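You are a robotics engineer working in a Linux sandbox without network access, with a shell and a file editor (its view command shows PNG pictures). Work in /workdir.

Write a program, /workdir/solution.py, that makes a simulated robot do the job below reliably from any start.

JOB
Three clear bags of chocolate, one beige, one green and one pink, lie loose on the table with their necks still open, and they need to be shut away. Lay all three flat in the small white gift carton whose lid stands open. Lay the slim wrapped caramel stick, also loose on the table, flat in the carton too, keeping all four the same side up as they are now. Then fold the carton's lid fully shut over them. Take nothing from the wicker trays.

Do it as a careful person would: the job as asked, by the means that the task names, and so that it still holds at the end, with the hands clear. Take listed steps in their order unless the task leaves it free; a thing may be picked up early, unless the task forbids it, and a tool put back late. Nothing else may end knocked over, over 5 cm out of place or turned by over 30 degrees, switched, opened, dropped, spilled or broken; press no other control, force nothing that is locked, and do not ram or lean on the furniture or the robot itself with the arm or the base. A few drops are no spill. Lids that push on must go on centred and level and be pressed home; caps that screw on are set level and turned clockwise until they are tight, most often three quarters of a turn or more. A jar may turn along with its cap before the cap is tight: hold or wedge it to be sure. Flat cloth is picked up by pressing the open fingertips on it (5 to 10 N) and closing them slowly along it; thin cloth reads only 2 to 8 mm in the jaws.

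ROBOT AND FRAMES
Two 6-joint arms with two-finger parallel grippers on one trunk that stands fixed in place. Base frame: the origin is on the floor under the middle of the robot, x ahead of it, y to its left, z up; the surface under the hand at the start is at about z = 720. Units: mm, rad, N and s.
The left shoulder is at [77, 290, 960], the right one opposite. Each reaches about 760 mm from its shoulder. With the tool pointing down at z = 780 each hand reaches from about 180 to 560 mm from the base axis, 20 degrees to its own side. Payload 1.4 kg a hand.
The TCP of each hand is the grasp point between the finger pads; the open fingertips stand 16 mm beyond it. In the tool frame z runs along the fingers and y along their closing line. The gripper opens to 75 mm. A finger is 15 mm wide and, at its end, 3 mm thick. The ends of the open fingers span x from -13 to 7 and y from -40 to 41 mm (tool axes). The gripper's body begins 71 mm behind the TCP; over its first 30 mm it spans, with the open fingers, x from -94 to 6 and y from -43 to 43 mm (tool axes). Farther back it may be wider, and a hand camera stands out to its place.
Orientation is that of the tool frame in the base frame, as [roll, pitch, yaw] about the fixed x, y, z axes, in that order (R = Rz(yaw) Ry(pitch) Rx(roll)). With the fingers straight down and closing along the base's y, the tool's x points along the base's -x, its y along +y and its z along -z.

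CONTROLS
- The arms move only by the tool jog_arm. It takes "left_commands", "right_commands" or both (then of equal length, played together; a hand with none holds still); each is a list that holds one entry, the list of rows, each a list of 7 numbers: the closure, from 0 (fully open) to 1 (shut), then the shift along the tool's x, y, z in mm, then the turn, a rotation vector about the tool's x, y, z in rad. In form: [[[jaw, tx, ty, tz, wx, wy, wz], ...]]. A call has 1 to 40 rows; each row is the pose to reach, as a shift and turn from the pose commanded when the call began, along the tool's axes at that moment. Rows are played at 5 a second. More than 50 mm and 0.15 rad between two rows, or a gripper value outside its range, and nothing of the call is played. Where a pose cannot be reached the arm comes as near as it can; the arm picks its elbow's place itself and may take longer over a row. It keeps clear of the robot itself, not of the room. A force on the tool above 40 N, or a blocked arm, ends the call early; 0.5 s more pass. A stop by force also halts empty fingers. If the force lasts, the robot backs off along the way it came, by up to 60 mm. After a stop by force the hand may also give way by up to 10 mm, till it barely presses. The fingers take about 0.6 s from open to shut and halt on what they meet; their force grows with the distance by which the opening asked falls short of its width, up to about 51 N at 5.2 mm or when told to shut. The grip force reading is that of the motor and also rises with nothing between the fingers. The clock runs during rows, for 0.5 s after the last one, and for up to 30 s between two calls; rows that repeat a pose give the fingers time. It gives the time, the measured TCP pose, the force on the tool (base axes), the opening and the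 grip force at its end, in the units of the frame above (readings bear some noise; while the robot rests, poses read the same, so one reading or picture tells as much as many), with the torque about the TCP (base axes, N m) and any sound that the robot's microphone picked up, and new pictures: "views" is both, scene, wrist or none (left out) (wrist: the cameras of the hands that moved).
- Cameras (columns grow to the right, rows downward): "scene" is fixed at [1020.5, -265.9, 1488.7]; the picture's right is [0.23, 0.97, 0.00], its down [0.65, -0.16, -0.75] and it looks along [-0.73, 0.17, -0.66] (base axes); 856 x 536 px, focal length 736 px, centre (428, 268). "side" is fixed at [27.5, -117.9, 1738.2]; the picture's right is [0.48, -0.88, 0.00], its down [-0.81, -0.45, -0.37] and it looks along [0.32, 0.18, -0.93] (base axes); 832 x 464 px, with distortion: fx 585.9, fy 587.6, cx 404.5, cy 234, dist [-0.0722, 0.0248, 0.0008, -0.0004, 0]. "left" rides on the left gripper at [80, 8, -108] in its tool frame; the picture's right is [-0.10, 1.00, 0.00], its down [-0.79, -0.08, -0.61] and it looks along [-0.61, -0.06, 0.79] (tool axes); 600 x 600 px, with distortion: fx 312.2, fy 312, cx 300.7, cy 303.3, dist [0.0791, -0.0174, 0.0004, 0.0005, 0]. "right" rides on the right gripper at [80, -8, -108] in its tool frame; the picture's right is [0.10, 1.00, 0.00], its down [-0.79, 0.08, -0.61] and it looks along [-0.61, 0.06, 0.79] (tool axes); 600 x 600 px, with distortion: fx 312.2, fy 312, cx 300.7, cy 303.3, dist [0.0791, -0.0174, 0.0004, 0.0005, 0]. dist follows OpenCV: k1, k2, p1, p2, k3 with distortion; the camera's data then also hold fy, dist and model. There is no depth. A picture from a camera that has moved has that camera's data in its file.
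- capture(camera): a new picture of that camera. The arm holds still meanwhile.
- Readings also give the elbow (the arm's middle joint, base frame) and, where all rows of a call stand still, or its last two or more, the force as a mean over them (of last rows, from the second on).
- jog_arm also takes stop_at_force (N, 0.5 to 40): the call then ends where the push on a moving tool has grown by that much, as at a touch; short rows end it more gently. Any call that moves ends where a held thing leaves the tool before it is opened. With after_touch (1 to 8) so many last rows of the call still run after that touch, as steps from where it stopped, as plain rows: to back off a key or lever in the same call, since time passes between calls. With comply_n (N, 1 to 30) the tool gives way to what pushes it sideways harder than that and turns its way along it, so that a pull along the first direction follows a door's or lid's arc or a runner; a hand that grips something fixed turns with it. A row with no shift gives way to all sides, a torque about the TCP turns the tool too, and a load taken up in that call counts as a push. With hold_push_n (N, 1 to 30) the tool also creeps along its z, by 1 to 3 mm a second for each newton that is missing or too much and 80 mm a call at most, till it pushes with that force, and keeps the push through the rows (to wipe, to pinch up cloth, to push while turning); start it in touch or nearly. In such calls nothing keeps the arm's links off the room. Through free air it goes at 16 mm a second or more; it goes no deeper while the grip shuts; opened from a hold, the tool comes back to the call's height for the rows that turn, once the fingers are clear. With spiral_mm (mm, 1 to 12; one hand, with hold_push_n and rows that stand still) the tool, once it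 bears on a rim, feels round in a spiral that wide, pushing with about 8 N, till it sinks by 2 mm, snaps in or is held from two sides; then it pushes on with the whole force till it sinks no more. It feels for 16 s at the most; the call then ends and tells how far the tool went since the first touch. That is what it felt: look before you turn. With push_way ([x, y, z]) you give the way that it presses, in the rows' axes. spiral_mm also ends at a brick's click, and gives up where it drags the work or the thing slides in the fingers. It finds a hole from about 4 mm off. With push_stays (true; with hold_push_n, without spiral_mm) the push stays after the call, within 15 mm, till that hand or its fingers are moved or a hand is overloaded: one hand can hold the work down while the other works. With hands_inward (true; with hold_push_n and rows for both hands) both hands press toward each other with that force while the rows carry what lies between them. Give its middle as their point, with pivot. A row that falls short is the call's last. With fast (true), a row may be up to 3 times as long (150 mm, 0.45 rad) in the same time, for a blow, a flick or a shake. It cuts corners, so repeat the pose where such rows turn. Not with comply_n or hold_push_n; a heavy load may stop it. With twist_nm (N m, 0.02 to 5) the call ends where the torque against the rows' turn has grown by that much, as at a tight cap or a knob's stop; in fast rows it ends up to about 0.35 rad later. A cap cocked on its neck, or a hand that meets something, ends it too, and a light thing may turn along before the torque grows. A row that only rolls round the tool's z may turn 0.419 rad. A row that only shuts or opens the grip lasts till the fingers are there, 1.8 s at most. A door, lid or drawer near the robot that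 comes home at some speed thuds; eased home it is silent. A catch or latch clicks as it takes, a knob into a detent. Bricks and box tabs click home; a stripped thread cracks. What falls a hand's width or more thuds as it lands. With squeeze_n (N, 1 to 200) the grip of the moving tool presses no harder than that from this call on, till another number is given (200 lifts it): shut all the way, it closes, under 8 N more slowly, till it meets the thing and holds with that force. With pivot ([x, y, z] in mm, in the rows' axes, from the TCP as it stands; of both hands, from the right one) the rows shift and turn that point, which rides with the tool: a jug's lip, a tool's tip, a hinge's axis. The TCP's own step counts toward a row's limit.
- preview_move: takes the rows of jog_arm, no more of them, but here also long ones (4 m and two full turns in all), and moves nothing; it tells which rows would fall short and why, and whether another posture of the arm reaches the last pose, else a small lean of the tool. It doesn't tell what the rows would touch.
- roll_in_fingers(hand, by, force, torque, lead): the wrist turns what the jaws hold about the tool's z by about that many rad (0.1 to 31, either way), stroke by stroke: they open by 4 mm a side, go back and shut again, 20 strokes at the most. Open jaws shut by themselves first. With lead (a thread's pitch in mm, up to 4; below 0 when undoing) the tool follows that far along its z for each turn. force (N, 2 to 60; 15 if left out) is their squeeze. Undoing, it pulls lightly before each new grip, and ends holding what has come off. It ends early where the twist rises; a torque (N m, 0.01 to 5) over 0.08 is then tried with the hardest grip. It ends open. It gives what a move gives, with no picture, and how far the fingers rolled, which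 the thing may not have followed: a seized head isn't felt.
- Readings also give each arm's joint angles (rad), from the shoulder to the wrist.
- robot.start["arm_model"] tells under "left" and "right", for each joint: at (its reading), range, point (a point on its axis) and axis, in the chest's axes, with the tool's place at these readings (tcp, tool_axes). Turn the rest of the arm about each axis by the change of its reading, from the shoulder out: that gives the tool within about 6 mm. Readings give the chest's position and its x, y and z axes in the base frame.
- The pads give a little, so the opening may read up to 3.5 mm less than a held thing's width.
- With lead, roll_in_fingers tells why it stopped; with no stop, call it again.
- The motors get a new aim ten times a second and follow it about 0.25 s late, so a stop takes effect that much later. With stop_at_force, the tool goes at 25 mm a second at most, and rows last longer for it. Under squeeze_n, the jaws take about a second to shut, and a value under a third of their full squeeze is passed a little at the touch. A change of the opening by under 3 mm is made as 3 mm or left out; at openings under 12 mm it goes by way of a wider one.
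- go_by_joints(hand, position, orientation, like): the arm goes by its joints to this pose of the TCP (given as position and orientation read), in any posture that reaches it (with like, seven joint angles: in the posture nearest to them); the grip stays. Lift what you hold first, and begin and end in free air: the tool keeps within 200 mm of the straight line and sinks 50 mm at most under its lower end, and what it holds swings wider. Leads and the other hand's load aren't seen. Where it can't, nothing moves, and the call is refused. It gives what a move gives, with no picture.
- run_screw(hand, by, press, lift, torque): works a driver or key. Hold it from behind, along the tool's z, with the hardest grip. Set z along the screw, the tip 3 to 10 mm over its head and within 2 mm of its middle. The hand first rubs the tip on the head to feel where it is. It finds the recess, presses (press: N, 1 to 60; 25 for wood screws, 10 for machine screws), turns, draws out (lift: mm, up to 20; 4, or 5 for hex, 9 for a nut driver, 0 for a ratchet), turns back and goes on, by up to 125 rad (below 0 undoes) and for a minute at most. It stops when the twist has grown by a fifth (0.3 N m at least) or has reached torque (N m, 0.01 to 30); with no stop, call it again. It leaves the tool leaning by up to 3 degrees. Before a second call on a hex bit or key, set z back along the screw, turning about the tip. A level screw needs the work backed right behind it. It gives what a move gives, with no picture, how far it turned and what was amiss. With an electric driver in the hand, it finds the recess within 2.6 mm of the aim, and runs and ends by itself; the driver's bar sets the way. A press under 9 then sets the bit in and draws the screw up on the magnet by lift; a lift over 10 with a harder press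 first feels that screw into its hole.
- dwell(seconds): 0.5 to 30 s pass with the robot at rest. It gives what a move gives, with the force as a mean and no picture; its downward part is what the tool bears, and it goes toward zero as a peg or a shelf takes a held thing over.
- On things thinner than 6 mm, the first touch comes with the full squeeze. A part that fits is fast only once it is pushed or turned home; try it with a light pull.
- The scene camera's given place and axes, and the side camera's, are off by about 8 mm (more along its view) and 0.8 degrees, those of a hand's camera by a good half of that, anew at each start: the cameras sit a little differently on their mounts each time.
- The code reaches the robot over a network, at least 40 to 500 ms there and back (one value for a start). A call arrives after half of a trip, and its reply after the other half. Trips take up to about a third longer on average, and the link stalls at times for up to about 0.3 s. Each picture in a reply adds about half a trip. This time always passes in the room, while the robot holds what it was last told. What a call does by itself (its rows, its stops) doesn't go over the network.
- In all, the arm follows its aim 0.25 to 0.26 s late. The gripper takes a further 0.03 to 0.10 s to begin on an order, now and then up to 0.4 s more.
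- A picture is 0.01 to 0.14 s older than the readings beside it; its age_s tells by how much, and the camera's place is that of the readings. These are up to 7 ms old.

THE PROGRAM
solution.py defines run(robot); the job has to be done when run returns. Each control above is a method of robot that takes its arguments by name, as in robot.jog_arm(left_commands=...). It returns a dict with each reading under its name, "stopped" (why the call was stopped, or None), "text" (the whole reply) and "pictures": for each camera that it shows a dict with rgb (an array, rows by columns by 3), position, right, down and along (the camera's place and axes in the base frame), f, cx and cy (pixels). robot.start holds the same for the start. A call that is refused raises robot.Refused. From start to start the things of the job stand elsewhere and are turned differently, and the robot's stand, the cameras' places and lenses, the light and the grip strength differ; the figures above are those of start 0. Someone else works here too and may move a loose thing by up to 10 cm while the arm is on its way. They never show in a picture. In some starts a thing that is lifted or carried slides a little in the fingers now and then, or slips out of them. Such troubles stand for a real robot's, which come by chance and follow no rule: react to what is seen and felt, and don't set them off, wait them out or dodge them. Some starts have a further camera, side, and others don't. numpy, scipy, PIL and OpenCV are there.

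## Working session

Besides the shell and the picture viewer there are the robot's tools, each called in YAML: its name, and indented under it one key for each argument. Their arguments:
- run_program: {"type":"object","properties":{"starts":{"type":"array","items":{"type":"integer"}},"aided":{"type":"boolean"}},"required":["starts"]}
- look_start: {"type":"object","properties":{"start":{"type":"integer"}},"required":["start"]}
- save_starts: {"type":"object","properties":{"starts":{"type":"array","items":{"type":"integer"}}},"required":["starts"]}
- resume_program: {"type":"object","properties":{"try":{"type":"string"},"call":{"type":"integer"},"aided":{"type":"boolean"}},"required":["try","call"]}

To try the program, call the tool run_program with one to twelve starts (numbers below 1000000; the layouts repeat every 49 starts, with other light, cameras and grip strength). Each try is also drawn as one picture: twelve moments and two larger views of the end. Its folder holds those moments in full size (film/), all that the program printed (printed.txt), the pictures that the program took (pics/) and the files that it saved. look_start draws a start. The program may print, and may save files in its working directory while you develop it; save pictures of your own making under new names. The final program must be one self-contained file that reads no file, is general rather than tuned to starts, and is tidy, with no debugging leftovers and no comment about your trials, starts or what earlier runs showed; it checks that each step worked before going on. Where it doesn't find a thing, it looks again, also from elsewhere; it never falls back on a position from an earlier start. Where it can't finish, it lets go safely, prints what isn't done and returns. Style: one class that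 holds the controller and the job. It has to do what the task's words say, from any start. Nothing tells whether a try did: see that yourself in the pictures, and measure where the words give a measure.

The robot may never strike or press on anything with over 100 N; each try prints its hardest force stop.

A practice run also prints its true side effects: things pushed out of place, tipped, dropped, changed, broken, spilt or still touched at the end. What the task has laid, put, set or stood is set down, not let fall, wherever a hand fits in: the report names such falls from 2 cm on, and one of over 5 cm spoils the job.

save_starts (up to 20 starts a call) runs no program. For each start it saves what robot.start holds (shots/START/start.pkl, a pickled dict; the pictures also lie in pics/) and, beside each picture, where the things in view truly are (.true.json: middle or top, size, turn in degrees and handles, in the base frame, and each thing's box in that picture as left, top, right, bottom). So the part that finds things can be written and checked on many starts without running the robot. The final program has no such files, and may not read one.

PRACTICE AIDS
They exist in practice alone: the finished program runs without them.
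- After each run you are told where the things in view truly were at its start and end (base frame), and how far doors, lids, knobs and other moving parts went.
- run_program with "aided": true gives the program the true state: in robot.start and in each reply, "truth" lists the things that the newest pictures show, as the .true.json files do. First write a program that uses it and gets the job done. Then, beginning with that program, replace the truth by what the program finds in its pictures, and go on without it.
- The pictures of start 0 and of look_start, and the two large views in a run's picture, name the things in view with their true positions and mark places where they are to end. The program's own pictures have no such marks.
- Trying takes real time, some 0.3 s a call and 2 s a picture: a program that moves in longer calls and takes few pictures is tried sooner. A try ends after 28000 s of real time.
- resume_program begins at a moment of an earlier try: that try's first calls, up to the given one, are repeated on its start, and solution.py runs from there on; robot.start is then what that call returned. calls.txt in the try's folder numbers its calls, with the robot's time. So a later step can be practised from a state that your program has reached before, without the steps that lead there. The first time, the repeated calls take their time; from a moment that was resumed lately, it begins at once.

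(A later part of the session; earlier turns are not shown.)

View /workdir/v/a.png

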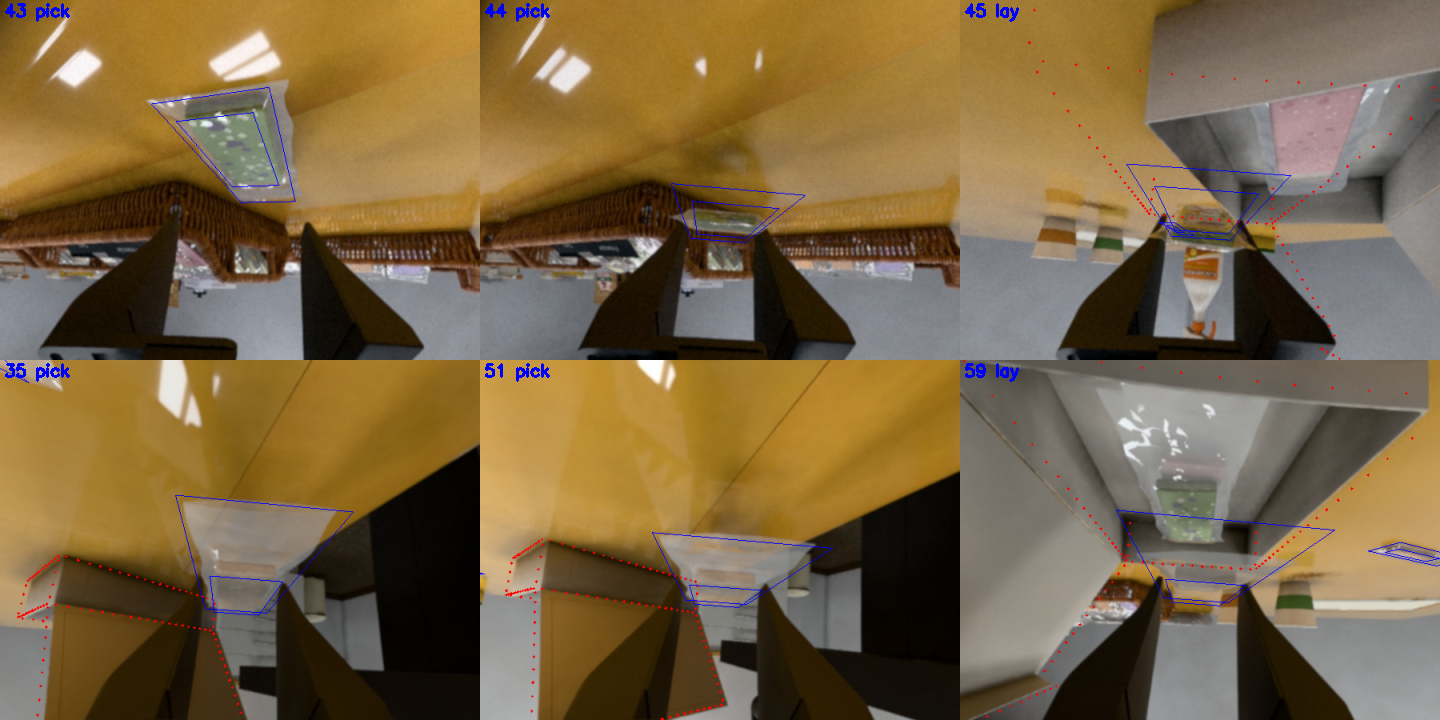

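```bash
cd /workdir && wc -l src/*.py && cat src/e_plan.py
```

```text
   65 src/a_head.py
  174 src/b_geo.py
  165 src/c_arm.py
  371 src/d_see.py
   90 src/dev.py
  265 src/e_plan.py
  407 src/f_job.py
 1537 total

    # ------------------------------------------------------------------ keeping clear

    def balls(self, arm, joints, opening, held=None):
        """Middles and radii of balls that fill the fingers (tips first), hand, load and wrist."""
        tool, points, _ = self.chain(arm, joints + self.misreading(arm, joints))
        fingers = np.vstack(FINGER_BALLS[:, None] * [[1, 1, 1, 1], [1, -1, 1, 1]])
        balls = np.vstack([fingers, PALM_BALLS])
        if held:
            balls = np.vstack([balls, np.insert(carry(held.frame, outline_of(held.shape)), 3, 4, axis=1)])
        wrist = [[0.3, 0.7, 0], [0, 1, 0], [0, 0, 1]] @ points[..., 2:5, :]
        middles = np.concatenate([carry(tool, balls[:, :3]), wrist], -2) + arm.base
        spread = np.multiply.outer(opening / 2, np.sign(fingers[:, 1:2]))
        middles[..., :len(fingers), :] += spread * tool[..., None, :3, 1]
        return middles, np.r_[balls[:, 3], 34, 46, 48]

    def carton_boxes(self, lid):
        """Frames and half sizes of the carton's walls, lid and flap."""
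        boxes = []
        for face in carton_faces(lid)[[0, 1, 2, 3, 5, 6]]:
            sides = face[[1, 3]] - face[0]
            u, v = sides / norm(sides, axis=1, keepdims=True)
            boxes.append((self.carton.frame @ from_axes(face.mean(0), [u, v, np.cross(u, v)]),
                          np.r_[norm(sides, axis=1) / 2, 1]))
        return boxes

    def obstacles(self, arm, but=None):
        """Frames and half sizes of boxes round the robot itself and the loose packets."""
        boxes = [(pose(middle + arm.base), half) for middle, half in TRUNK]
        boxes.append((pose(arm.points[0]), (60, 60, 300)))
        boxes += [(self.tool_at(other) @ shift(z=-110), (120, 70, 130))
                  for other in self.arms.values() if other is not arm]
        return boxes + self.packet_boxes(but)

    def packet_boxes(self, but=None):
        return [(p.frame, (*p.shape.film, p.shape.thick)) for p in self.loose if p is not but]

    def neighbours(self, packet):
        return self.packet_boxes(packet) + self.carton_boxes(self.carton.lid)

    @staticmethod
    def gap(middles, radii, boxes):
        """The least distance from the balls to any of the boxes."""
        points, least = np.ascontiguousarray(middles.reshape(-1, 3).T, np.float32), np.inf
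        for frame, half in boxes:
            box = np.float32(np.c_[inv(frame)[:3], half])
            beyond = np.maximum(abs(box[:, :3] @ points + box[:, 3:4]) - box[:, 4:], 0)
            least = np.minimum(least, (beyond * beyond).sum(0))
        return (np.sqrt(least).reshape(middles.shape[:-1]) - radii).min(-1)

    def intrusion(self, middles, radii):
        """How deep the balls reach into space that other things may fill; high up, that counts half."""
        if self.clutter is None:
            return np.zeros(middles.shape[:-2])
        level = np.clip((middles[..., 2] - radii - TABLE) // 20, 1, 14).astype(int)
        depth = radii + 12 + level - self.clutter[(level, *self.cells(middles))]
        return (np.maximum(depth, 0) * np.where(level < 4, 1, 0.5)).max(-1)

    @staticmethod
    def cells(points):
        """Where points lie in the maps of the table, whose cells are 10 mm wide."""
        cell = np.round((np.clip(points[..., :2] - AREA_MIDDLE, np.negative(AREA), AREA) + AREA) / 10)
        return cell[..., 0].astype(int), cell[..., 1].astype(int)

    def toll(self, arm, ways):
        """Cost of ways through six postures each, and by how much each comes too near to something."""
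        joints = np.concatenate([np.linspace(ways[:, i], ways[:, i + 1], count, axis=1)
                                 for i, count in enumerate((8, 11, 16, 11, 8))], 1)
        middles, radii = self.balls(arm, joints, self.opening(arm), arm.held)
        boxes = self.obstacles(arm) + [(pose(), (2000, 2000, TABLE))]
        gap = self.gap(middles, radii, boxes + (self.carton_boxes(self.carton.lid) if self.carton else []))
        steps = norm(np.diff(middles[:, :, [0, -1]], axis=1), axis=-1).mean(-1)
        gone = np.pad(steps, ((0, 0), (1, 0))).cumsum(1)
        wanted = np.minimum(gap[:, :1] - 2 + gone / 12, gap[:, -1:] - 2 + (gone[:, -1:] - gone) / 12)
        short, intrusion = np.maximum(np.minimum(wanted, 22) - gap, 0), self.intrusion(middles, radii)
        lack = np.maximum(short.max(1), (intrusion.max(1) - intrusion[:, [0, -1]].max(1)) / 2)
        cost = gone[:, -1] + 15 * lack ** 2 + 60 * short.mean(1) + 5 * np.maximum(30 - gap, 0).mean(1)
        cost += 20 * np.maximum(steps - 30, 0).max(1) + 10 * intrusion.max(1) + 40 * intrusion.mean(1)
        if arm.held:
            cost += (steps * np.maximum(middles[:, 1:, 0, 2] - TABLE - 75, 0)).sum(1) / 20
        return cost, lack

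    def route(self, arm, goal):
        """Joint angles along a short, low and clear way to the goal: a plain one, bent if need be."""
        start = self.joints(arm)
        rise, fall, x, y = grid((0, 35, 80, 150), (0, 35, 130), *[span(170, 85 if arm.held else 120)] * 2)
        first = self.joints_for(arm, shift(z=rise) @ self.tool_at(arm, start))[0]
        last = self.joints_for(arm, shift(z=fall) @ self.tool_at(arm, goal))[0]
        middles = [self.joints_for(arm, shift(x, y) @ self.tool_at(arm, first + part * (last - first)))[0]
                   for part in (0.2, 0.8)]
        ways = np.stack(np.broadcast_arrays(start, first, *middles, last, goal), 1)
        for spread in (0.35, 0.3, 0.2, 0.2, 0.12, 0.12, 0.06, 0.06):
            cost, lack = self.toll(arm, ways)
            order = np.argsort(cost)
            ways = ways[np.tile(order[:6], 20)]
            if lack[order[0]] < 5:
                break
            bends = self.random.normal(0, spread, (114, 4, 6)) * self.random.random((114, 4, 1)) ** 2
            bent = np.clip(ways[6:, 1:5] + bends, *arm.limits)
            ways[6:, 1:5] = self.joints_for(arm, self.tool_at(arm, bent))[0]
        if lack[order[0]] > 14:
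            raise RuntimeError(f"the {arm.hand} arm has no clear way")
        return ways[0, 1:]

    # ------------------------------------------------------------------ choosing poses

    def strain(self, arm, joints, room, gap, intrusion):
        """Cost of postures near the arm's limits, near obstacles or like ones that failed."""
        cost = 2 * ramp(room, 0.2, 0) ** 2 + 4 * ramp(gap, 16, 0) ** 2 + intrusion / 5
        for hand, tried in self.tried:
            cost = cost + (hand == arm.hand) * ramp(abs(joints - tried).max(-1), 0.3, 0)
        return np.where((gap > 2) & (room > 0.02), cost, np.inf)

    def rate(self, arm, tools, opening, rise, but=None):
        """Cost of coming straight down by rise to each tool pose; infinite where that can't be."""
        joints, room = self.joints_for(arm, tools)
        cost, near = np.full(room.shape, np.inf), room > 0.03
        if not near.any():
            return cost
        joints, opening = joints[near], np.broadcast_to(opening, near.shape)[near]
        boxes = self.obstacles(arm, but) + self.carton_boxes(self.carton.lid)
        way, room = self.joints_for(arm, shift(z=np.linspace(rise, 0, 4))[:, None] @ tools[near])
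        # The robot keeps off its own trunk by the pose that it reads, not by the true one.
        gap = self.gap(*self.balls(arm, joints - self.misreading(arm, joints), opening), boxes[:1]) - 6
        for posture in way:
            middles, radii = self.balls(arm, posture, opening)
            over_table = (middles[..., 2] - radii - TABLE + 4)[:, TIP_BALLS:].min(1)
            gap = np.min([gap, over_table, self.gap(middles, radii, boxes)], 0)
        cost[near] = self.strain(arm, joints, room.min(0), gap, self.intrusion(middles, radii))
        return cost

    def viewpoints(self, arm, target, distances=(290, 360, 450), margin=70):
        """Roomy postures in which the hand's camera sees the target past the fingers, best first."""
        facing, pitch, lean, far = grid(np.arange(24) * 15 * DEG, np.arange(-15, 46, 15) * DEG,
                                        np.arange(-1, 2) * 25 * DEG, distances)
        sight = carry(arm.mount, np.outer(far, [0, -np.sin(20 * DEG), np.cos(20 * DEG)]))
        joints, room = self.joints_for(arm, hand_pose(pose(target), facing, pitch, lean) @ pose(TIP - sight))
        middles, radii = self.balls(arm, joints, JAW)
        good = ((room > 0.1) & ((middles[..., 2] - radii).min(1) > TABLE + 1.8 * margin)
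                & (self.gap(middles, radii, self.obstacles(arm)) > margin / 2)
                & (self.intrusion(middles, radii) == 0))
        if self.carton:
            into = inv(self.carton.frame)
            eyes = (into @ self.tool_at(arm, joints) @ arm.mount)[:, :3, 3]
            good &= self.gap(middles, radii, self.carton_boxes(self.carton.lid)) > margin
            good &= unobstructed(place_of(into, target), eyes, self.carton.lid)
        if self.clutter is None:
            good &= norm((middles - arm.points[0])[..., :2], axis=-1).max(1) < 460
            good &= abs(middles[..., 1]).max(1) < 360
        return joints[good][np.argsort((far / 200 + abs(lean) + pitch - room)[good])]

    def berths(self, shape):
        """Frames in which a packet may come down on the stack in the carton, and their costs."""
        side, swing, roll, nod = grid((-1, 1), np.arange(-2, 3) * 8 * DEG,
                                      np.arange(-2, 3) * 6 * DEG, np.arange(-1, 2) * 4 * DEG)
        height = self.stack_height() + abs(roll) * shape.film[1] + abs(nod) * shape.film[0] / 2
        across = 0.6 * np.clip(self.packed[-1].frame[0, 3], -20, 20) if self.packed else 0
        frames = (self.carton.frame @ shift(across) @ spin("z", side * np.pi / 2 + swing)
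                  @ shift(3, 0, height) @ spin("x", roll) @ spin("y", nod))
        return frames, (abs(swing) / 12 + abs(roll) / 6 + abs(nod) / 3) / DEG

    def stack_height(self):
        return FLOOR + sum(packet.shape.thick for packet in self.packed)

    def free_spots(self, packet=None):
        """Frames on bare table where a packet can wait for a better grip."""
        spots = on_table(*grid(np.arange(280, 600, 60), np.arange(-240, 370, 60), np.arange(8) * np.pi / 4))
        bare = self.clutter[0][self.cells(spots[:, :3, 3])] > 70
        return spots[bare & (self.gap(spots[:, None, :3, 3], 80, self.neighbours(packet)) > 0)]

    def plan_grip(self, packet, frame=None):
        """The hand and grip that best bring a packet into the carton, or else to a spot between."""
        shape, arms = packet.shape, list(self.arms.values())
        frame = packet.frame if frame is None else frame
        along, facing, pitch = (a[:, None] for a in grid((-45, -28, -12, 5, 20), (0, np.pi),
                                                         np.arange(-45, 46, 7.5) * DEG))
        skew, lean, spare = grid(np.linspace(-1, 1, 7) * SKEW, np.arange(-1, 2) * 4 * DEG, (26, 12))
        opening = np.minimum(shape.grip / np.cos(skew) + 20 * np.tan(abs(skew)) + spare, JAW)
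        holds = hand_pose(shift(along), facing, pitch)
        grips = hand_pose(shift(along), facing + skew, pitch, lean)
        awkward = ((pitch - 8 * DEG) / (35 * DEG)) ** 2 + ((along + 12) / 28) ** 2
        berths, price = self.berths(shape)
        take = np.array([self.rate(arm, frame @ grips, opening, 60, packet) for arm in arms])
        take += awkward + 1.5 * abs(skew / SKEW) ** 1.5 + abs(lean) / (4 * DEG) + (spare < 20)
        # Both fingers must meet the packet's edges, and nothing else as they close.
        stagger = shape.grip / 2 * np.tan(abs(skew))
        swept = carry(frame @ grips, TIP + np.outer(opening, span(5, 1) / 10)[..., None] * [0, 1, 0])
        take[:, (along - stagger < 12 - shape.film[0]) | (along + stagger > 26)
             | (self.gap(swept, 4, self.neighbours(packet)) < 0)] = np.inf
        put = np.array([self.rate(arm, berths @ holds, shape.grip + RELEASE, 50, packet) for arm in arms])
        onward, spots = (put + price).min(2, keepdims=True), [None]
        if (take + onward).min() > take.min() + 3.5:
            spots += list(self.free_spots(packet))
            rests = [np.array([self.rate(arm, spot @ holds, JAW, 60, packet) for arm in arms])
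                     for spot in spots[1:]]
            onward = np.dstack([onward] + [2.5 + apart(spot, frame) / 300 + (rest + awkward + onward).min()
                                           + rest for spot, rest in zip(spots[1:], rests)])
        cost = take.min(2) + onward.min(2)
        i, j = np.unravel_index(cost.argmin(), cost.shape)
        return Record(cost=cost.min(), arm=arms[i], hold=holds[j, 0], spot=spots[onward[i, j].argmin()],
                      grip=grips[j, take[i, j].argmin()], opening=opening[take[i, j].argmin()])

    def plan_fold(self):
        """The hand, and the tool poses in which its shut fingers lead the lid's edge down."""
        offset, facing, pitch, lean = grid((-45, 0, 45), np.arange(24) * 15 * DEG,
                                           np.arange(-20, 41, 12) * DEG, np.arange(-2, 3) * 15 * DEG)
        hands, lid = hand_pose(np.eye(4), facing, pitch, lean), self.carton.lid
        angles = np.linspace(lid, min(lid, 6 * DEG), int(lid / (10 * DEG)) + 2)
        slant = np.arctan2(-hands[:, 2, 2], hands[:, 0, 2])[:, None]
        edge = shift(HALF_WIDTH - LID * np.cos(angles), offset[:, None], RIM + 3 + LID * np.sin(angles))
        lap = np.minimum(angles, slant)
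        arcs = edge @ shift(18 * np.cos(lap), 0, -18 * np.sin(lap)) @ hands[:, None]
        start = shift(32 * np.sin(lid), 0, 20 * max(np.cos(lid), 0)) @ arcs[:, :1]
        tools, costs = self.carton.frame @ np.concatenate([start, arcs], 1), []
        for arm in self.arms.values():
            joints, room = self.joints_for(arm, tools[:, 1:])
            cost = np.where(room.min(1) > 0.03, self.rate(arm, tools[:, 0], 0.0, 30), np.inf)
            near = np.isfinite(cost)
            middles, radii = self.balls(arm, joints[near], 0.0)
            gaps = [self.gap(middles[:, i, TIP_BALLS:], radii[TIP_BALLS:],
                             self.obstacles(arm) + self.carton_boxes(angle))
                    for i, angle in enumerate(angles)]
            cost[near] += self.strain(arm, joints[near, 0], room[near].min(1), np.min(gaps, 0),
                                      self.intrusion(middles, radii).max(1))
            costs.append(cost + abs(offset) / 60 + 2 * (1 + hands[:, 2, 2]) + np.maximum(hands[:, 0, 0], 0)
                         + 2 * np.maximum(hands[:, 0, 2], 0))
        return self.cheapest(costs, tools)

    def plan_push(self, start, length, but=None):
        """The hand, and the tool poses in which its shut fingertips go along a frame's x axis."""
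        facing, pitch, lean = (a[:, None] * DEG
                               for a in grid(range(0, 360, 20), range(-30, 46, 15), (-12, 0, 12)))
        tools = hand_pose(start @ shift(np.linspace(0, length, 3)), facing, pitch, lean)
        return self.cheapest([np.where(self.joints_for(arm, tools[:, -1])[1] > 0.03, 0, np.inf)
                              + self.rate(arm, tools if but else tools[:, :1], 0.0, 45, but).max(1)
                              + (abs(np.cos(facing)) / 2 + abs(pitch) + abs(lean))[:, 0]
                              for arm in self.arms.values()], tools)

    def plan_shove(self, away):
        """The push from within, on one of its walls, that slides the carton about this way."""
        way = np.round(np.arctan2(*(away @ self.carton.frame[:2, :2])[::-1]) / (np.pi / 2)) * np.pi / 2
        wall = abs(np.cos(way)) * HALF_WIDTH + abs(np.sin(way)) * HALF_LENGTH
        start = self.carton.frame @ spin("z", way) @ shift(wall - 17, 0, RIM - 13)
        length = SHOVE - apart(self.carton.frame, self.home)
        return self.plan_push(start, length + 9) if length > 15 else Record(cost=np.inf)

    def plan_nudge(self, packet):
        """The push that best slides a packet over bare table; its cost takes in the grip after it."""
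        plans, boxes = [Record(cost=np.inf)], self.neighbours(packet)
        for side in range(4):
            start = (packet.frame @ shift(side % 2 * packet.shape.sweet_at) @ spin("z", side * np.pi / 2)
                     @ shift(-packet.shape.film[side % 2] - 16))
            after = pose(NUDGE * start[:3, 0]) @ packet.frame
            outline = carry(after, outline_of(packet.shape))
            track = place_of(start @ shift(np.arange(0, 20, 4)), np.zeros(3))
            if min(self.clutter[0][self.cells(outline)].min(),
                   self.gap(outline, 15, boxes), self.gap(track, 4, boxes)) > 0:
                plans.append(self.plan_push(start, NUDGE + 10, packet))
                if np.isfinite(plans[-1].cost):
                    plans[-1].cost += self.plan_grip(packet, after).cost
        return min(plans, key=lambda plan: plan.cost)

    def cheapest(self, costs, tools):
        i, j = np.unravel_index(np.argmin(costs), np.shape(costs))
        return Record(cost=np.min(costs), arm=list(self.arms.values())[i], tools=tools[j])
```

```bash
cd /workdir && cat src/f_job.py
```

```text
    # ------------------------------------------------------------------ getting ready

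    def park(self, arm):
        """Draw an arm back, high and to its own side, with its camera on the table."""
        side = HANDS[arm.hand]
        self.travel(arm, self.joints_for(arm, hand_pose(shift(330, 300 * side, 1005), -0.8 * side, 0.3))[0])
        self.set_jaw(arm, JAW)

    def make_way(self, arm=None):
        """Park every arm but this one."""
        for other in self.arms.values():
            if other is not arm:
                self.park(other)

    def find_carton(self, cameras):
        """Search for the carton with these cameras, and failing that with the hands' from elsewhere."""
        fit = self.search_carton([self.look(name) for name in cameras])
        laden = any(arm.held for arm in self.arms.values())
        for (x, y), arm in product(SEARCH, self.arms.values()):
            if not (fit or laden) and y * HANDS[arm.hand] > -100:
                fit = self.search_carton(self.peek(arm, x, y))
        if not fit:
            raise RuntimeError("the carton is not to be seen")
        return fit

    def prepare(self):
        """Find the carton, calibrate the arms and cameras on it and map the table."""
        self.make_way()
        self.carton = self.find_carton(self.nudges)
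        views = []
        for arm in self.arms.values():
            self.calibrate(arm, views)
        for name in self.nudges:
            view = self.look(name)
            nudge = self.register(view, 60)
            if nudge is not None:
                self.nudges[name] = nudge @ self.nudges[name]
                views.append(view)
        self.note_packets(views)
        self.map_clutter(views)
        self.home = self.carton.frame

    def calibrate(self, arm, views):
        """Add views of the carton from unlike postures till they agree on the arm's errors."""
        for view in self.tour(arm, self.viewpoints(arm, place_of(self.carton.frame, [15, 0, 55])), 12):
            fit = self.sight_carton(view, (0,) if views else (0, np.pi))
            if fit:
                view.carton, view.ridges = inv(view.camera) @ fit.frame, None
                view.weight = np.linalg.cholesky(inv(4 * fit.spread + np.diag([0.5] * 3 + [6e-6] * 3))).T
                views.append(view)
                self.carton.frame = self.fit_arms(views)
                own = [view for view in views if view.name == arm.hand]
                if len(own) >= 5 and max(view.miss for view in views) < 4:
                    return self.park(arm)
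                if len(own) >= 5:
                    del views[np.argmax([view.miss for view in views])]
        raise RuntimeError(f"the {arm.hand} hand's views of the carton disagree")

    def fit_arms(self, views):
        """Fit the arms' errors to their views of the carton and fingertips. Gives the carton's frame."""
        arms = [arm for arm in self.arms.values() if any(view.name == arm.hand for view in views)]
        groups = [[view for view in views if view.name == arm.hand] for arm in arms]
        tips = [self.fingertips(arm, group) for arm, group in zip(arms, groups)]
        cartons = np.array([view.carton for view in views])
        weights = np.array([view.weight for view in views])
        guess = levelled(views[0].camera @ cartons[0])

        def apply(x):
            for arm, own in zip(arms, x[3:].reshape(-1, 21)):
                arm.offset, arm.sag = own[:6] * MISREAD, SAG * (1 + 0.4 * own[6:12])
                arm.mount = arm.given_mount @ pose(3.5 * own[12:15], 0.35 * DEG * own[15:18])
                arm.base += (self.chain(arm, HOME)[0] - self.tool_at(arm, HOME))[:3, 3] + 2 * own[18:]
            carton = guess @ shift(*30 * x[:2]) @ spin("z", x[2] / 20)
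            cameras = np.concatenate([self.tool_at(arm, np.array([view.joints for view in group])) @ arm.mount
                                      for arm, group in zip(arms, groups)])
            errors = inv(carton) @ cameras @ cartons
            return carton, cameras, np.c_[errors[:, :3, 3], turn_of(errors)]

        def misfit(x):
            errors = (weights @ apply(x)[2][..., None]).ravel()
            pixels = [project(group[0], SEEN_TIPS, arm.mount) - seen
                      for arm, group, seen in zip(arms, groups, tips)]
            return np.r_[errors, np.arcsinh(np.ravel(pixels)), x[3:]]

        carton, cameras, errors = apply(least_squares(misfit, np.zeros(3 + 21 * len(arms)), max_nfev=30).x)
        for view, camera, error in zip(views, cameras, errors):
            view.camera, view.miss = camera, norm(error[:3])
        return carton

    def peek(self, arm, x, y):
        """Look at a place on the table from some side and park again. Gives that view, if any."""
        views = list(self.tour(arm, self.random.permutation(self.viewpoints(arm, (x, y, TABLE + 5))[:30]), 1))
        self.park(arm)
        return views

    def survey(self):
        """With both arms out of the way, see where the carton and the loose packets are now."""
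        self.make_way()
        views = [self.look(name) for name in (*self.nudges, *HANDS)]
        self.track_carton(views)
        self.note_packets(views)
        return views

    def push(self, plan, deepest):
        """Come down with shut fingers beside a thing and slide it along."""
        arm = plan.arm
        self.make_way(arm)
        self.set_jaw(arm, 0)
        self.travel(arm, self.joints_for(arm, shift(z=40) @ plan.tools[0])[0])
        self.slide(arm, shift(z=26) @ plan.tools[0])
        height = self.lower(arm, plan.tools[0], deepest)
        self.follow(arm, self.joints_for(arm, shift(z=0.6 * height - 3) @ plan.tools[1:])[0], 6)
        self.lift(arm, 45)

    def shove_carton(self, away):
        """Slide the carton a little, about this way, to make room for a hand. Tells whether it could."""
        plan = self.plan_shove(away)
        if np.isfinite(plan.cost):
            self.push(plan, 0)
        return np.isfinite(plan.cost)

    # ------------------------------------------------------------------ packing

    def find(self, shape):
        """The loose packet of this shape that is best taken next, looked for till one shows."""
        def doubt(packet):
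            return 20 * ramp(packet.score, 1.8, 1.25)

        def found():
            return [packet for packet in self.loose if packet.shape is shape]

        views = self.survey()
        for (x, y), arm in product([packet.frame[:2, 3] for packet in found()] + SEARCH, self.arms.values()):
            if y * HANDS[arm.hand] > -100 and not any(doubt(packet) < 12 for packet in found()):
                views += self.peek(arm, x, y)
                self.note_packets(views)
        if not found():
            raise RuntimeError(f"no loose {shape.name} is to be seen")
        return min(found(), key=lambda packet: self.plan_grip(packet).cost + doubt(packet))

    def find_stray(self):
        """Locate from two sides the packet that slipped or was laid askew; it may lie on something."""
        self.survey()
        stray, sights = self.stray, []
        arm, shape = stray.arm, stray.shape
        ends = np.array([[shape.sweet_at + x * shape.sweet[0], 0, shape.thick - 1] for x in (-1, 1)])
        postures = self.viewpoints(arm, place_of(levelled(stray.frame), [0, 0, 15]), (230, 280), 30)
        for view in self.tour(arm, postures[:40], 5):
            self.register(view, 12)
            packet = self.fit_stray(view)
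            if packet.sweet < 0.45 or packet.colour < 0.5:
                continue
            sights.append(np.vstack([view.camera[:3, 3], carry(packet.frame, ends)]))
            for earlier in sights[:-1]:
                eyes, feet, necks = np.stack([earlier, sights[-1]], 1)
                found = np.array([crossing(eyes, feet), crossing(eyes, necks)])
                way, miss = found[1] - found[0], project(view, found) - project(view, sights[-1][1:])
                if (norm(eyes[1] - eyes[0]) > 70 and abs(miss).max() < 4
                        and abs(norm(way) - 2 * shape.sweet[0]) < 6):
                    stray.frame = packet.frame = self.settle(
                        pose(found.mean(0)) @ spin("z", np.arctan2(way[1], way[0]))
                        @ spin("y", -np.arcsin(way[2] / norm(way))) @ pose(-ends.mean(0)))
                    self.loose = [other for other in self.loose if apart(other.frame, packet.frame) > 30]
                    return packet
        self.stray = None
        raise RuntimeError(f"the {shape.name} is not where it was left")

    def settle(self, frame):
        """A measured frame, made level if it lies about flat on the table or on the stack."""
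        level = self.stack_height() if self.in_carton(frame) else 0
        flat = abs(frame[2, 3] - TABLE - level) < 5 and abs(frame[2, 0]) < 0.12
        return shift(z=level) @ levelled(frame) if flat else frame

    def refind(self, view, packet):
        """Bring a packet's frame and colour up to date by a view from close by.

        Its size in the picture tells its distance, which makes up for an error in the hand's height.
        """
        looks = (0.3, packet.rosy) if self.stray else (1.0, None)
        rough = self.fit_packet(view, packet.shape, shift(z=5) @ packet.frame, 26, 9 * DEG, *looks).frame
        frames = along_ray(view, rough, rough[2, 3] + span(12, 3))
        seen = self.best_packet(view, packet.shape, frames, 10, 4 * DEG, *looks)
        if seen.total < 0.85 or apart(rough, packet.frame) > 24:
            raise RuntimeError(f"the {packet.shape.name} is not where it was seen")
        packet.frame, packet.rosy = shift(z=(packet.frame - seen.frame)[2, 3]) @ seen.frame, seen.rosy

    def approach(self, packet):
        """Bring the hand that is to take a packet near it. Gives the plan for the grip."""
        plan, arm = self.plan_grip(packet), None
        for _ in range(2):
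            if plan.arm is not arm and np.isfinite(plan.cost):
                arm = plan.arm
                choices = self.viewpoints(arm, place_of(packet.frame, [0, 0, 5]), (230, 280, 340), 30)[:25]
                near = self.joints_for(arm, packet.frame @ plan.grip)[0]
                self.make_way(arm)
                for view in self.tour(arm, choices[norm(choices - near, axis=1).argsort()], 1):
                    self.refind(view, packet)
                plan = self.plan_grip(packet)
        return plan

    def make_room(self, packet, cost):
        """Where a grip is awkward, slide the packet or else the carton. Tells whether it did."""
        if cost > 3 and packet.frame[2, 3] < TABLE + 1 and not self.in_carton(packet.frame):
            plan = self.plan_nudge(packet)
            if plan.cost < cost:
                self.push(plan, 20)
                self.stray = None
                return True
        if np.isfinite(cost):
            return False
        away = (self.carton.frame - packet.frame)[:2, 3]
        if norm(away) > 200 or not self.shove_carton(away):
            raise RuntimeError(f"no grip brings the {packet.shape.name} to the carton")
        return True

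    def pick(self, packet, plan):
        """Grip a packet by its long edges, with the fingertips on what it lies on, and lift it."""
        arm, neck = plan.arm, packet.frame[:3, 0]
        self.tried.append((arm.hand, self.joints_for(arm, packet.frame @ plan.grip)[0]))
        self.make_way(arm)
        self.set_jaw(arm, plan.opening)
        self.travel(arm, self.joints_for(arm, shift(z=34) @ packet.frame @ plan.grip)[0])
        self.refind(self.look(arm.hand), packet)
        if neck @ packet.frame[:3, 0] < 0:
            raise RuntimeError(f"the {packet.shape.name} seems to lie the other way round")
        self.slide(arm, shift(z=22) @ packet.frame @ plan.grip)
        self.lower(arm, packet.frame @ plan.grip, 20 if packet.frame[2, 3] < TABLE + 5 else 4)
        self.set_jaw(arm, 0)
        if not self.holds(arm, packet.shape):
            raise RuntimeError(f"the {arm.hand} hand has missed the {packet.shape.name}")
        arm.held = Record(shape=packet.shape, rosy=packet.rosy, frame=inv(plan.hold),
                          origin=packet.frame @ plan.hold)
        self.loose, self.stray = [other for other in self.loose if other is not packet], None
        self.lift(arm, 35)
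        self.check_hold(arm, self.look(arm.hand), 1.0)

    def holds(self, arm, shape):
        return -6 < self.opening(arm) - shape.grip < 10

    def check_hold(self, arm, view, film):
        """See that the packet is still in the fingers, and how it lies there now."""
        held, tool = arm.held, self.tool_at(arm)
        if not self.holds(arm, held.shape):
            raise RuntimeError(f"the {held.shape.name} has slipped out of the {arm.hand} hand")
        squashed = Record(**vars(held.shape))
        squashed.film, squashed.sweet = np.array([squashed.film, squashed.sweet]) * [1, 0.9]
        seen = self.fit_packet(view, squashed, tool @ held.frame, 18, 15.5 * DEG, film, held.rosy)
        if seen.sweet < 0.35:
            raise RuntimeError(f"the {held.shape.name} lies askew in the {arm.hand} hand")
        held.frame = inv(tool) @ seen.frame

    def landing(self, arm, spots):
        """The tool pose that lays the held packet on the stack or, given spots, on one or else back."""
        shape = arm.held.shape
        frames, price = self.berths(shape) if spots is None else (spots, 0)
        tools = frames @ inv(arm.held.frame)
        cost = price + self.rate(arm, tools, shape.grip + RELEASE, 40)
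        cost += 0.3 * norm(self.joints_for(arm, tools)[0] - self.joints(arm), axis=1)
        if np.isfinite(cost).any():
            return tools[cost.argmin()]
        if spots is None:
            raise RuntimeError(f"the {shape.name} can't be laid in as it is held")
        return arm.held.origin

    def set_down(self, arm, tool, rise):
        """Come straight down by rise to the tool pose, let go at the touch and go up again."""
        self.travel(arm, self.joints_for(arm, shift(z=rise) @ tool)[0])
        self.slide(arm, shift(z=rise - 4) @ tool)
        self.slide(arm, shift(z=17) @ tool)
        if not -14 < self.lower(arm, tool, 20) < 12:
            raise RuntimeError(f"the {arm.held.shape.name} does not come to rest where it should")
        self.set_jaw(arm, self.opening(arm) + RELEASE)
        self.part_with(arm, False)
        self.lift(arm, rise + 10)
        self.set_jaw(arm, JAW)

    def part_with(self, arm, fallen):
        """Note that a hand is empty; its packet is stray till it is known where that lies."""
        held, arm.held = arm.held, None
        self.stray = Record(arm=arm, shape=held.shape, rosy=held.rosy, fallen=fallen,
                            frame=self.tool_at(arm) @ held.frame)

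    def set_aside(self, arm, spots):
        """Lay the held packet on one of these spots on the table."""
        self.set_down(arm, self.landing(arm, spots), 32)
        if not self.in_carton(self.stray.frame):
            self.stray = None

    def lay(self, arm):
        """Lay the held packet on the stack in the carton. Gives it as it is then seen."""
        held, level = arm.held, self.stack_height()
        tool = self.landing(arm, None)
        self.travel(arm, self.joints_for(arm, shift(*20 * tool[:2, 0], RIM + 24 - level) @ tool)[0])
        view = self.look(arm.hand)
        self.check_hold(arm, view, 0.0)
        cover(view.hidden, project(view, carry(self.tool_at(arm) @ held.frame, outline_of(held.shape)[:10])))
        self.track_carton([view])
        self.set_down(arm, self.landing(arm, None), RIM + 16 - level)
        frame = shift(z=level) @ levelled(self.stray.frame)
        return self.fit_packet(self.look(arm.hand), held.shape, frame, 18, 15.5 * DEG, 0.0, held.rosy)

    def count_in(self, packet, across=16):
        """Count a packet as packed if it lies flat in the carton and this near its middle line."""
        frame = inv(self.carton.frame) @ packet.frame
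        inside = (abs(carry(frame, outline_of(packet.shape))) < [HALF_WIDTH, HALF_LENGTH - 3, RIM + 2]).all()
        if not (inside and packet.sweet > 0.5 and abs(frame[0, 3]) < across):
            return False
        self.packed.append(Record(shape=packet.shape, frame=frame))
        self.stray, self.tried = None, []
        return True

    def leave_stray(self, packet):
        """Count a stray packet in, unless it fell or lies off the stack and the fingers get round it."""
        if not self.stray.fallen and self.count_in(packet):
            return True
        if self.plan_grip(packet).cost < 6 or not self.count_in(packet, HALF_WIDTH):
            return False
        print(f"The {packet.shape.name} can't be laid anew and stays as it lies, perhaps not flat.")
        return True

    def pack(self, shape):
        """Bring one more packet into the carton, by way of the table if one grip won't do."""
        for _ in range(4):
            packet = self.find_stray() if self.stray else self.find(shape)
            if self.stray and self.leave_stray(packet):
                return
            plan = self.approach(packet)
            if self.make_room(packet, plan.cost):
                continue
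            self.pick(packet, plan)
            if plan.spot is not None:
                self.set_aside(plan.arm, plan.spot[None])
            elif self.count_in(self.lay(plan.arm)):
                return
        raise RuntimeError(f"the {shape.name} does not lie in the carton")

    # ------------------------------------------------------------------ the lid

    def see_lid(self, arm):
        """Look at the carton and measure how far its lid stands open."""
        for view in self.tour(arm, self.viewpoints(arm, place_of(self.carton.frame, [0, 0, RIM]))[:30], 3):
            fit = self.best_fit([self.match_carton([view], self.carton.frame, lids * DEG, 40, 15.5 * DEG)[0]
                                 for lids in (np.arange(2), np.arange(4, 40, 4), np.arange(40, 125, 6))], 0.7)
            if fit:
                self.carton = Record(frame=levelled(fit.frame), lid=max(fit.lid, 0))
                return
        raise RuntimeError("the lid is not to be seen")

    def shut_lid(self):
        """Fold the lid down with the fingertips, press it home and see that it is shut."""
        self.survey()
        plan = self.plan_fold()
        if plan.cost > 4 and self.shove_carton(np.array([1.0, 0])):
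            self.survey()
            plan = self.plan_fold()
        if not np.isfinite(plan.cost):
            raise RuntimeError("no hand reaches round the lid")
        arm, tools = plan.arm, plan.tools
        self.set_jaw(arm, 0)
        joints = self.joints_for(arm, tools)[0]
        self.travel(arm, joints[0])
        self.follow(arm, joints[1:], 8)
        self.lower(arm, shift(z=TABLE + RIM + 1 - place_of(tools[-1], TIP)[2]) @ tools[-1], 24, firm=1.6)
        self.lift(arm, 60)
        self.carton.lid = 0.0
        self.see_lid(arm)
        if self.carton.lid > 3 * DEG:
            raise RuntimeError(f"the lid stands {self.carton.lid / DEG:.0f} degrees open")

    # ------------------------------------------------------------------ the job

    def let_go(self):
        """After a failed step: put back what is held, open the hands and raise them."""
        for arm in self.arms.values():
            if arm.held and self.holds(arm, arm.held.shape):
                self.set_aside(arm, self.free_spots())
            elif arm.held:
                self.part_with(arm, True)
            if place_of(self.tool_at(arm), TIP)[2] < TABLE + RIM + 10:
                self.set_jaw(arm, max(arm.jaw, self.opening(arm) + RELEASE))
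                self.lift(arm, 45)

    def attempt(self, step, *arguments):
        """Do a step, anew after each setback. Tells whether it was done."""
        for _ in range(5):
            try:
                self.let_go()
                step(*arguments)
                return True
            except (RuntimeError, np.linalg.LinAlgError, self.robot.Refused) as setback:
                print(f"Setback: {setback}.")
        return False

    def run(self):
        steps = [("finding the carton", self.prepare)]
        steps += [(f"laying the {which} bag in", self.pack, BAG) for which in ("first", "second", "third")]
        steps += [("laying the caramel stick in", self.pack, STICK), ("shutting the lid", self.shut_lid)]
        while steps and self.attempt(*steps[0][1:]):
            del steps[0]
        for arm in self.arms.values():
            self.attempt(self.park, arm)
        print("Not done: " + ", ".join(step[0] for step in steps) + "." if steps else "The job is done.")


def run(robot):
    CartonPacker(robot).run()
```

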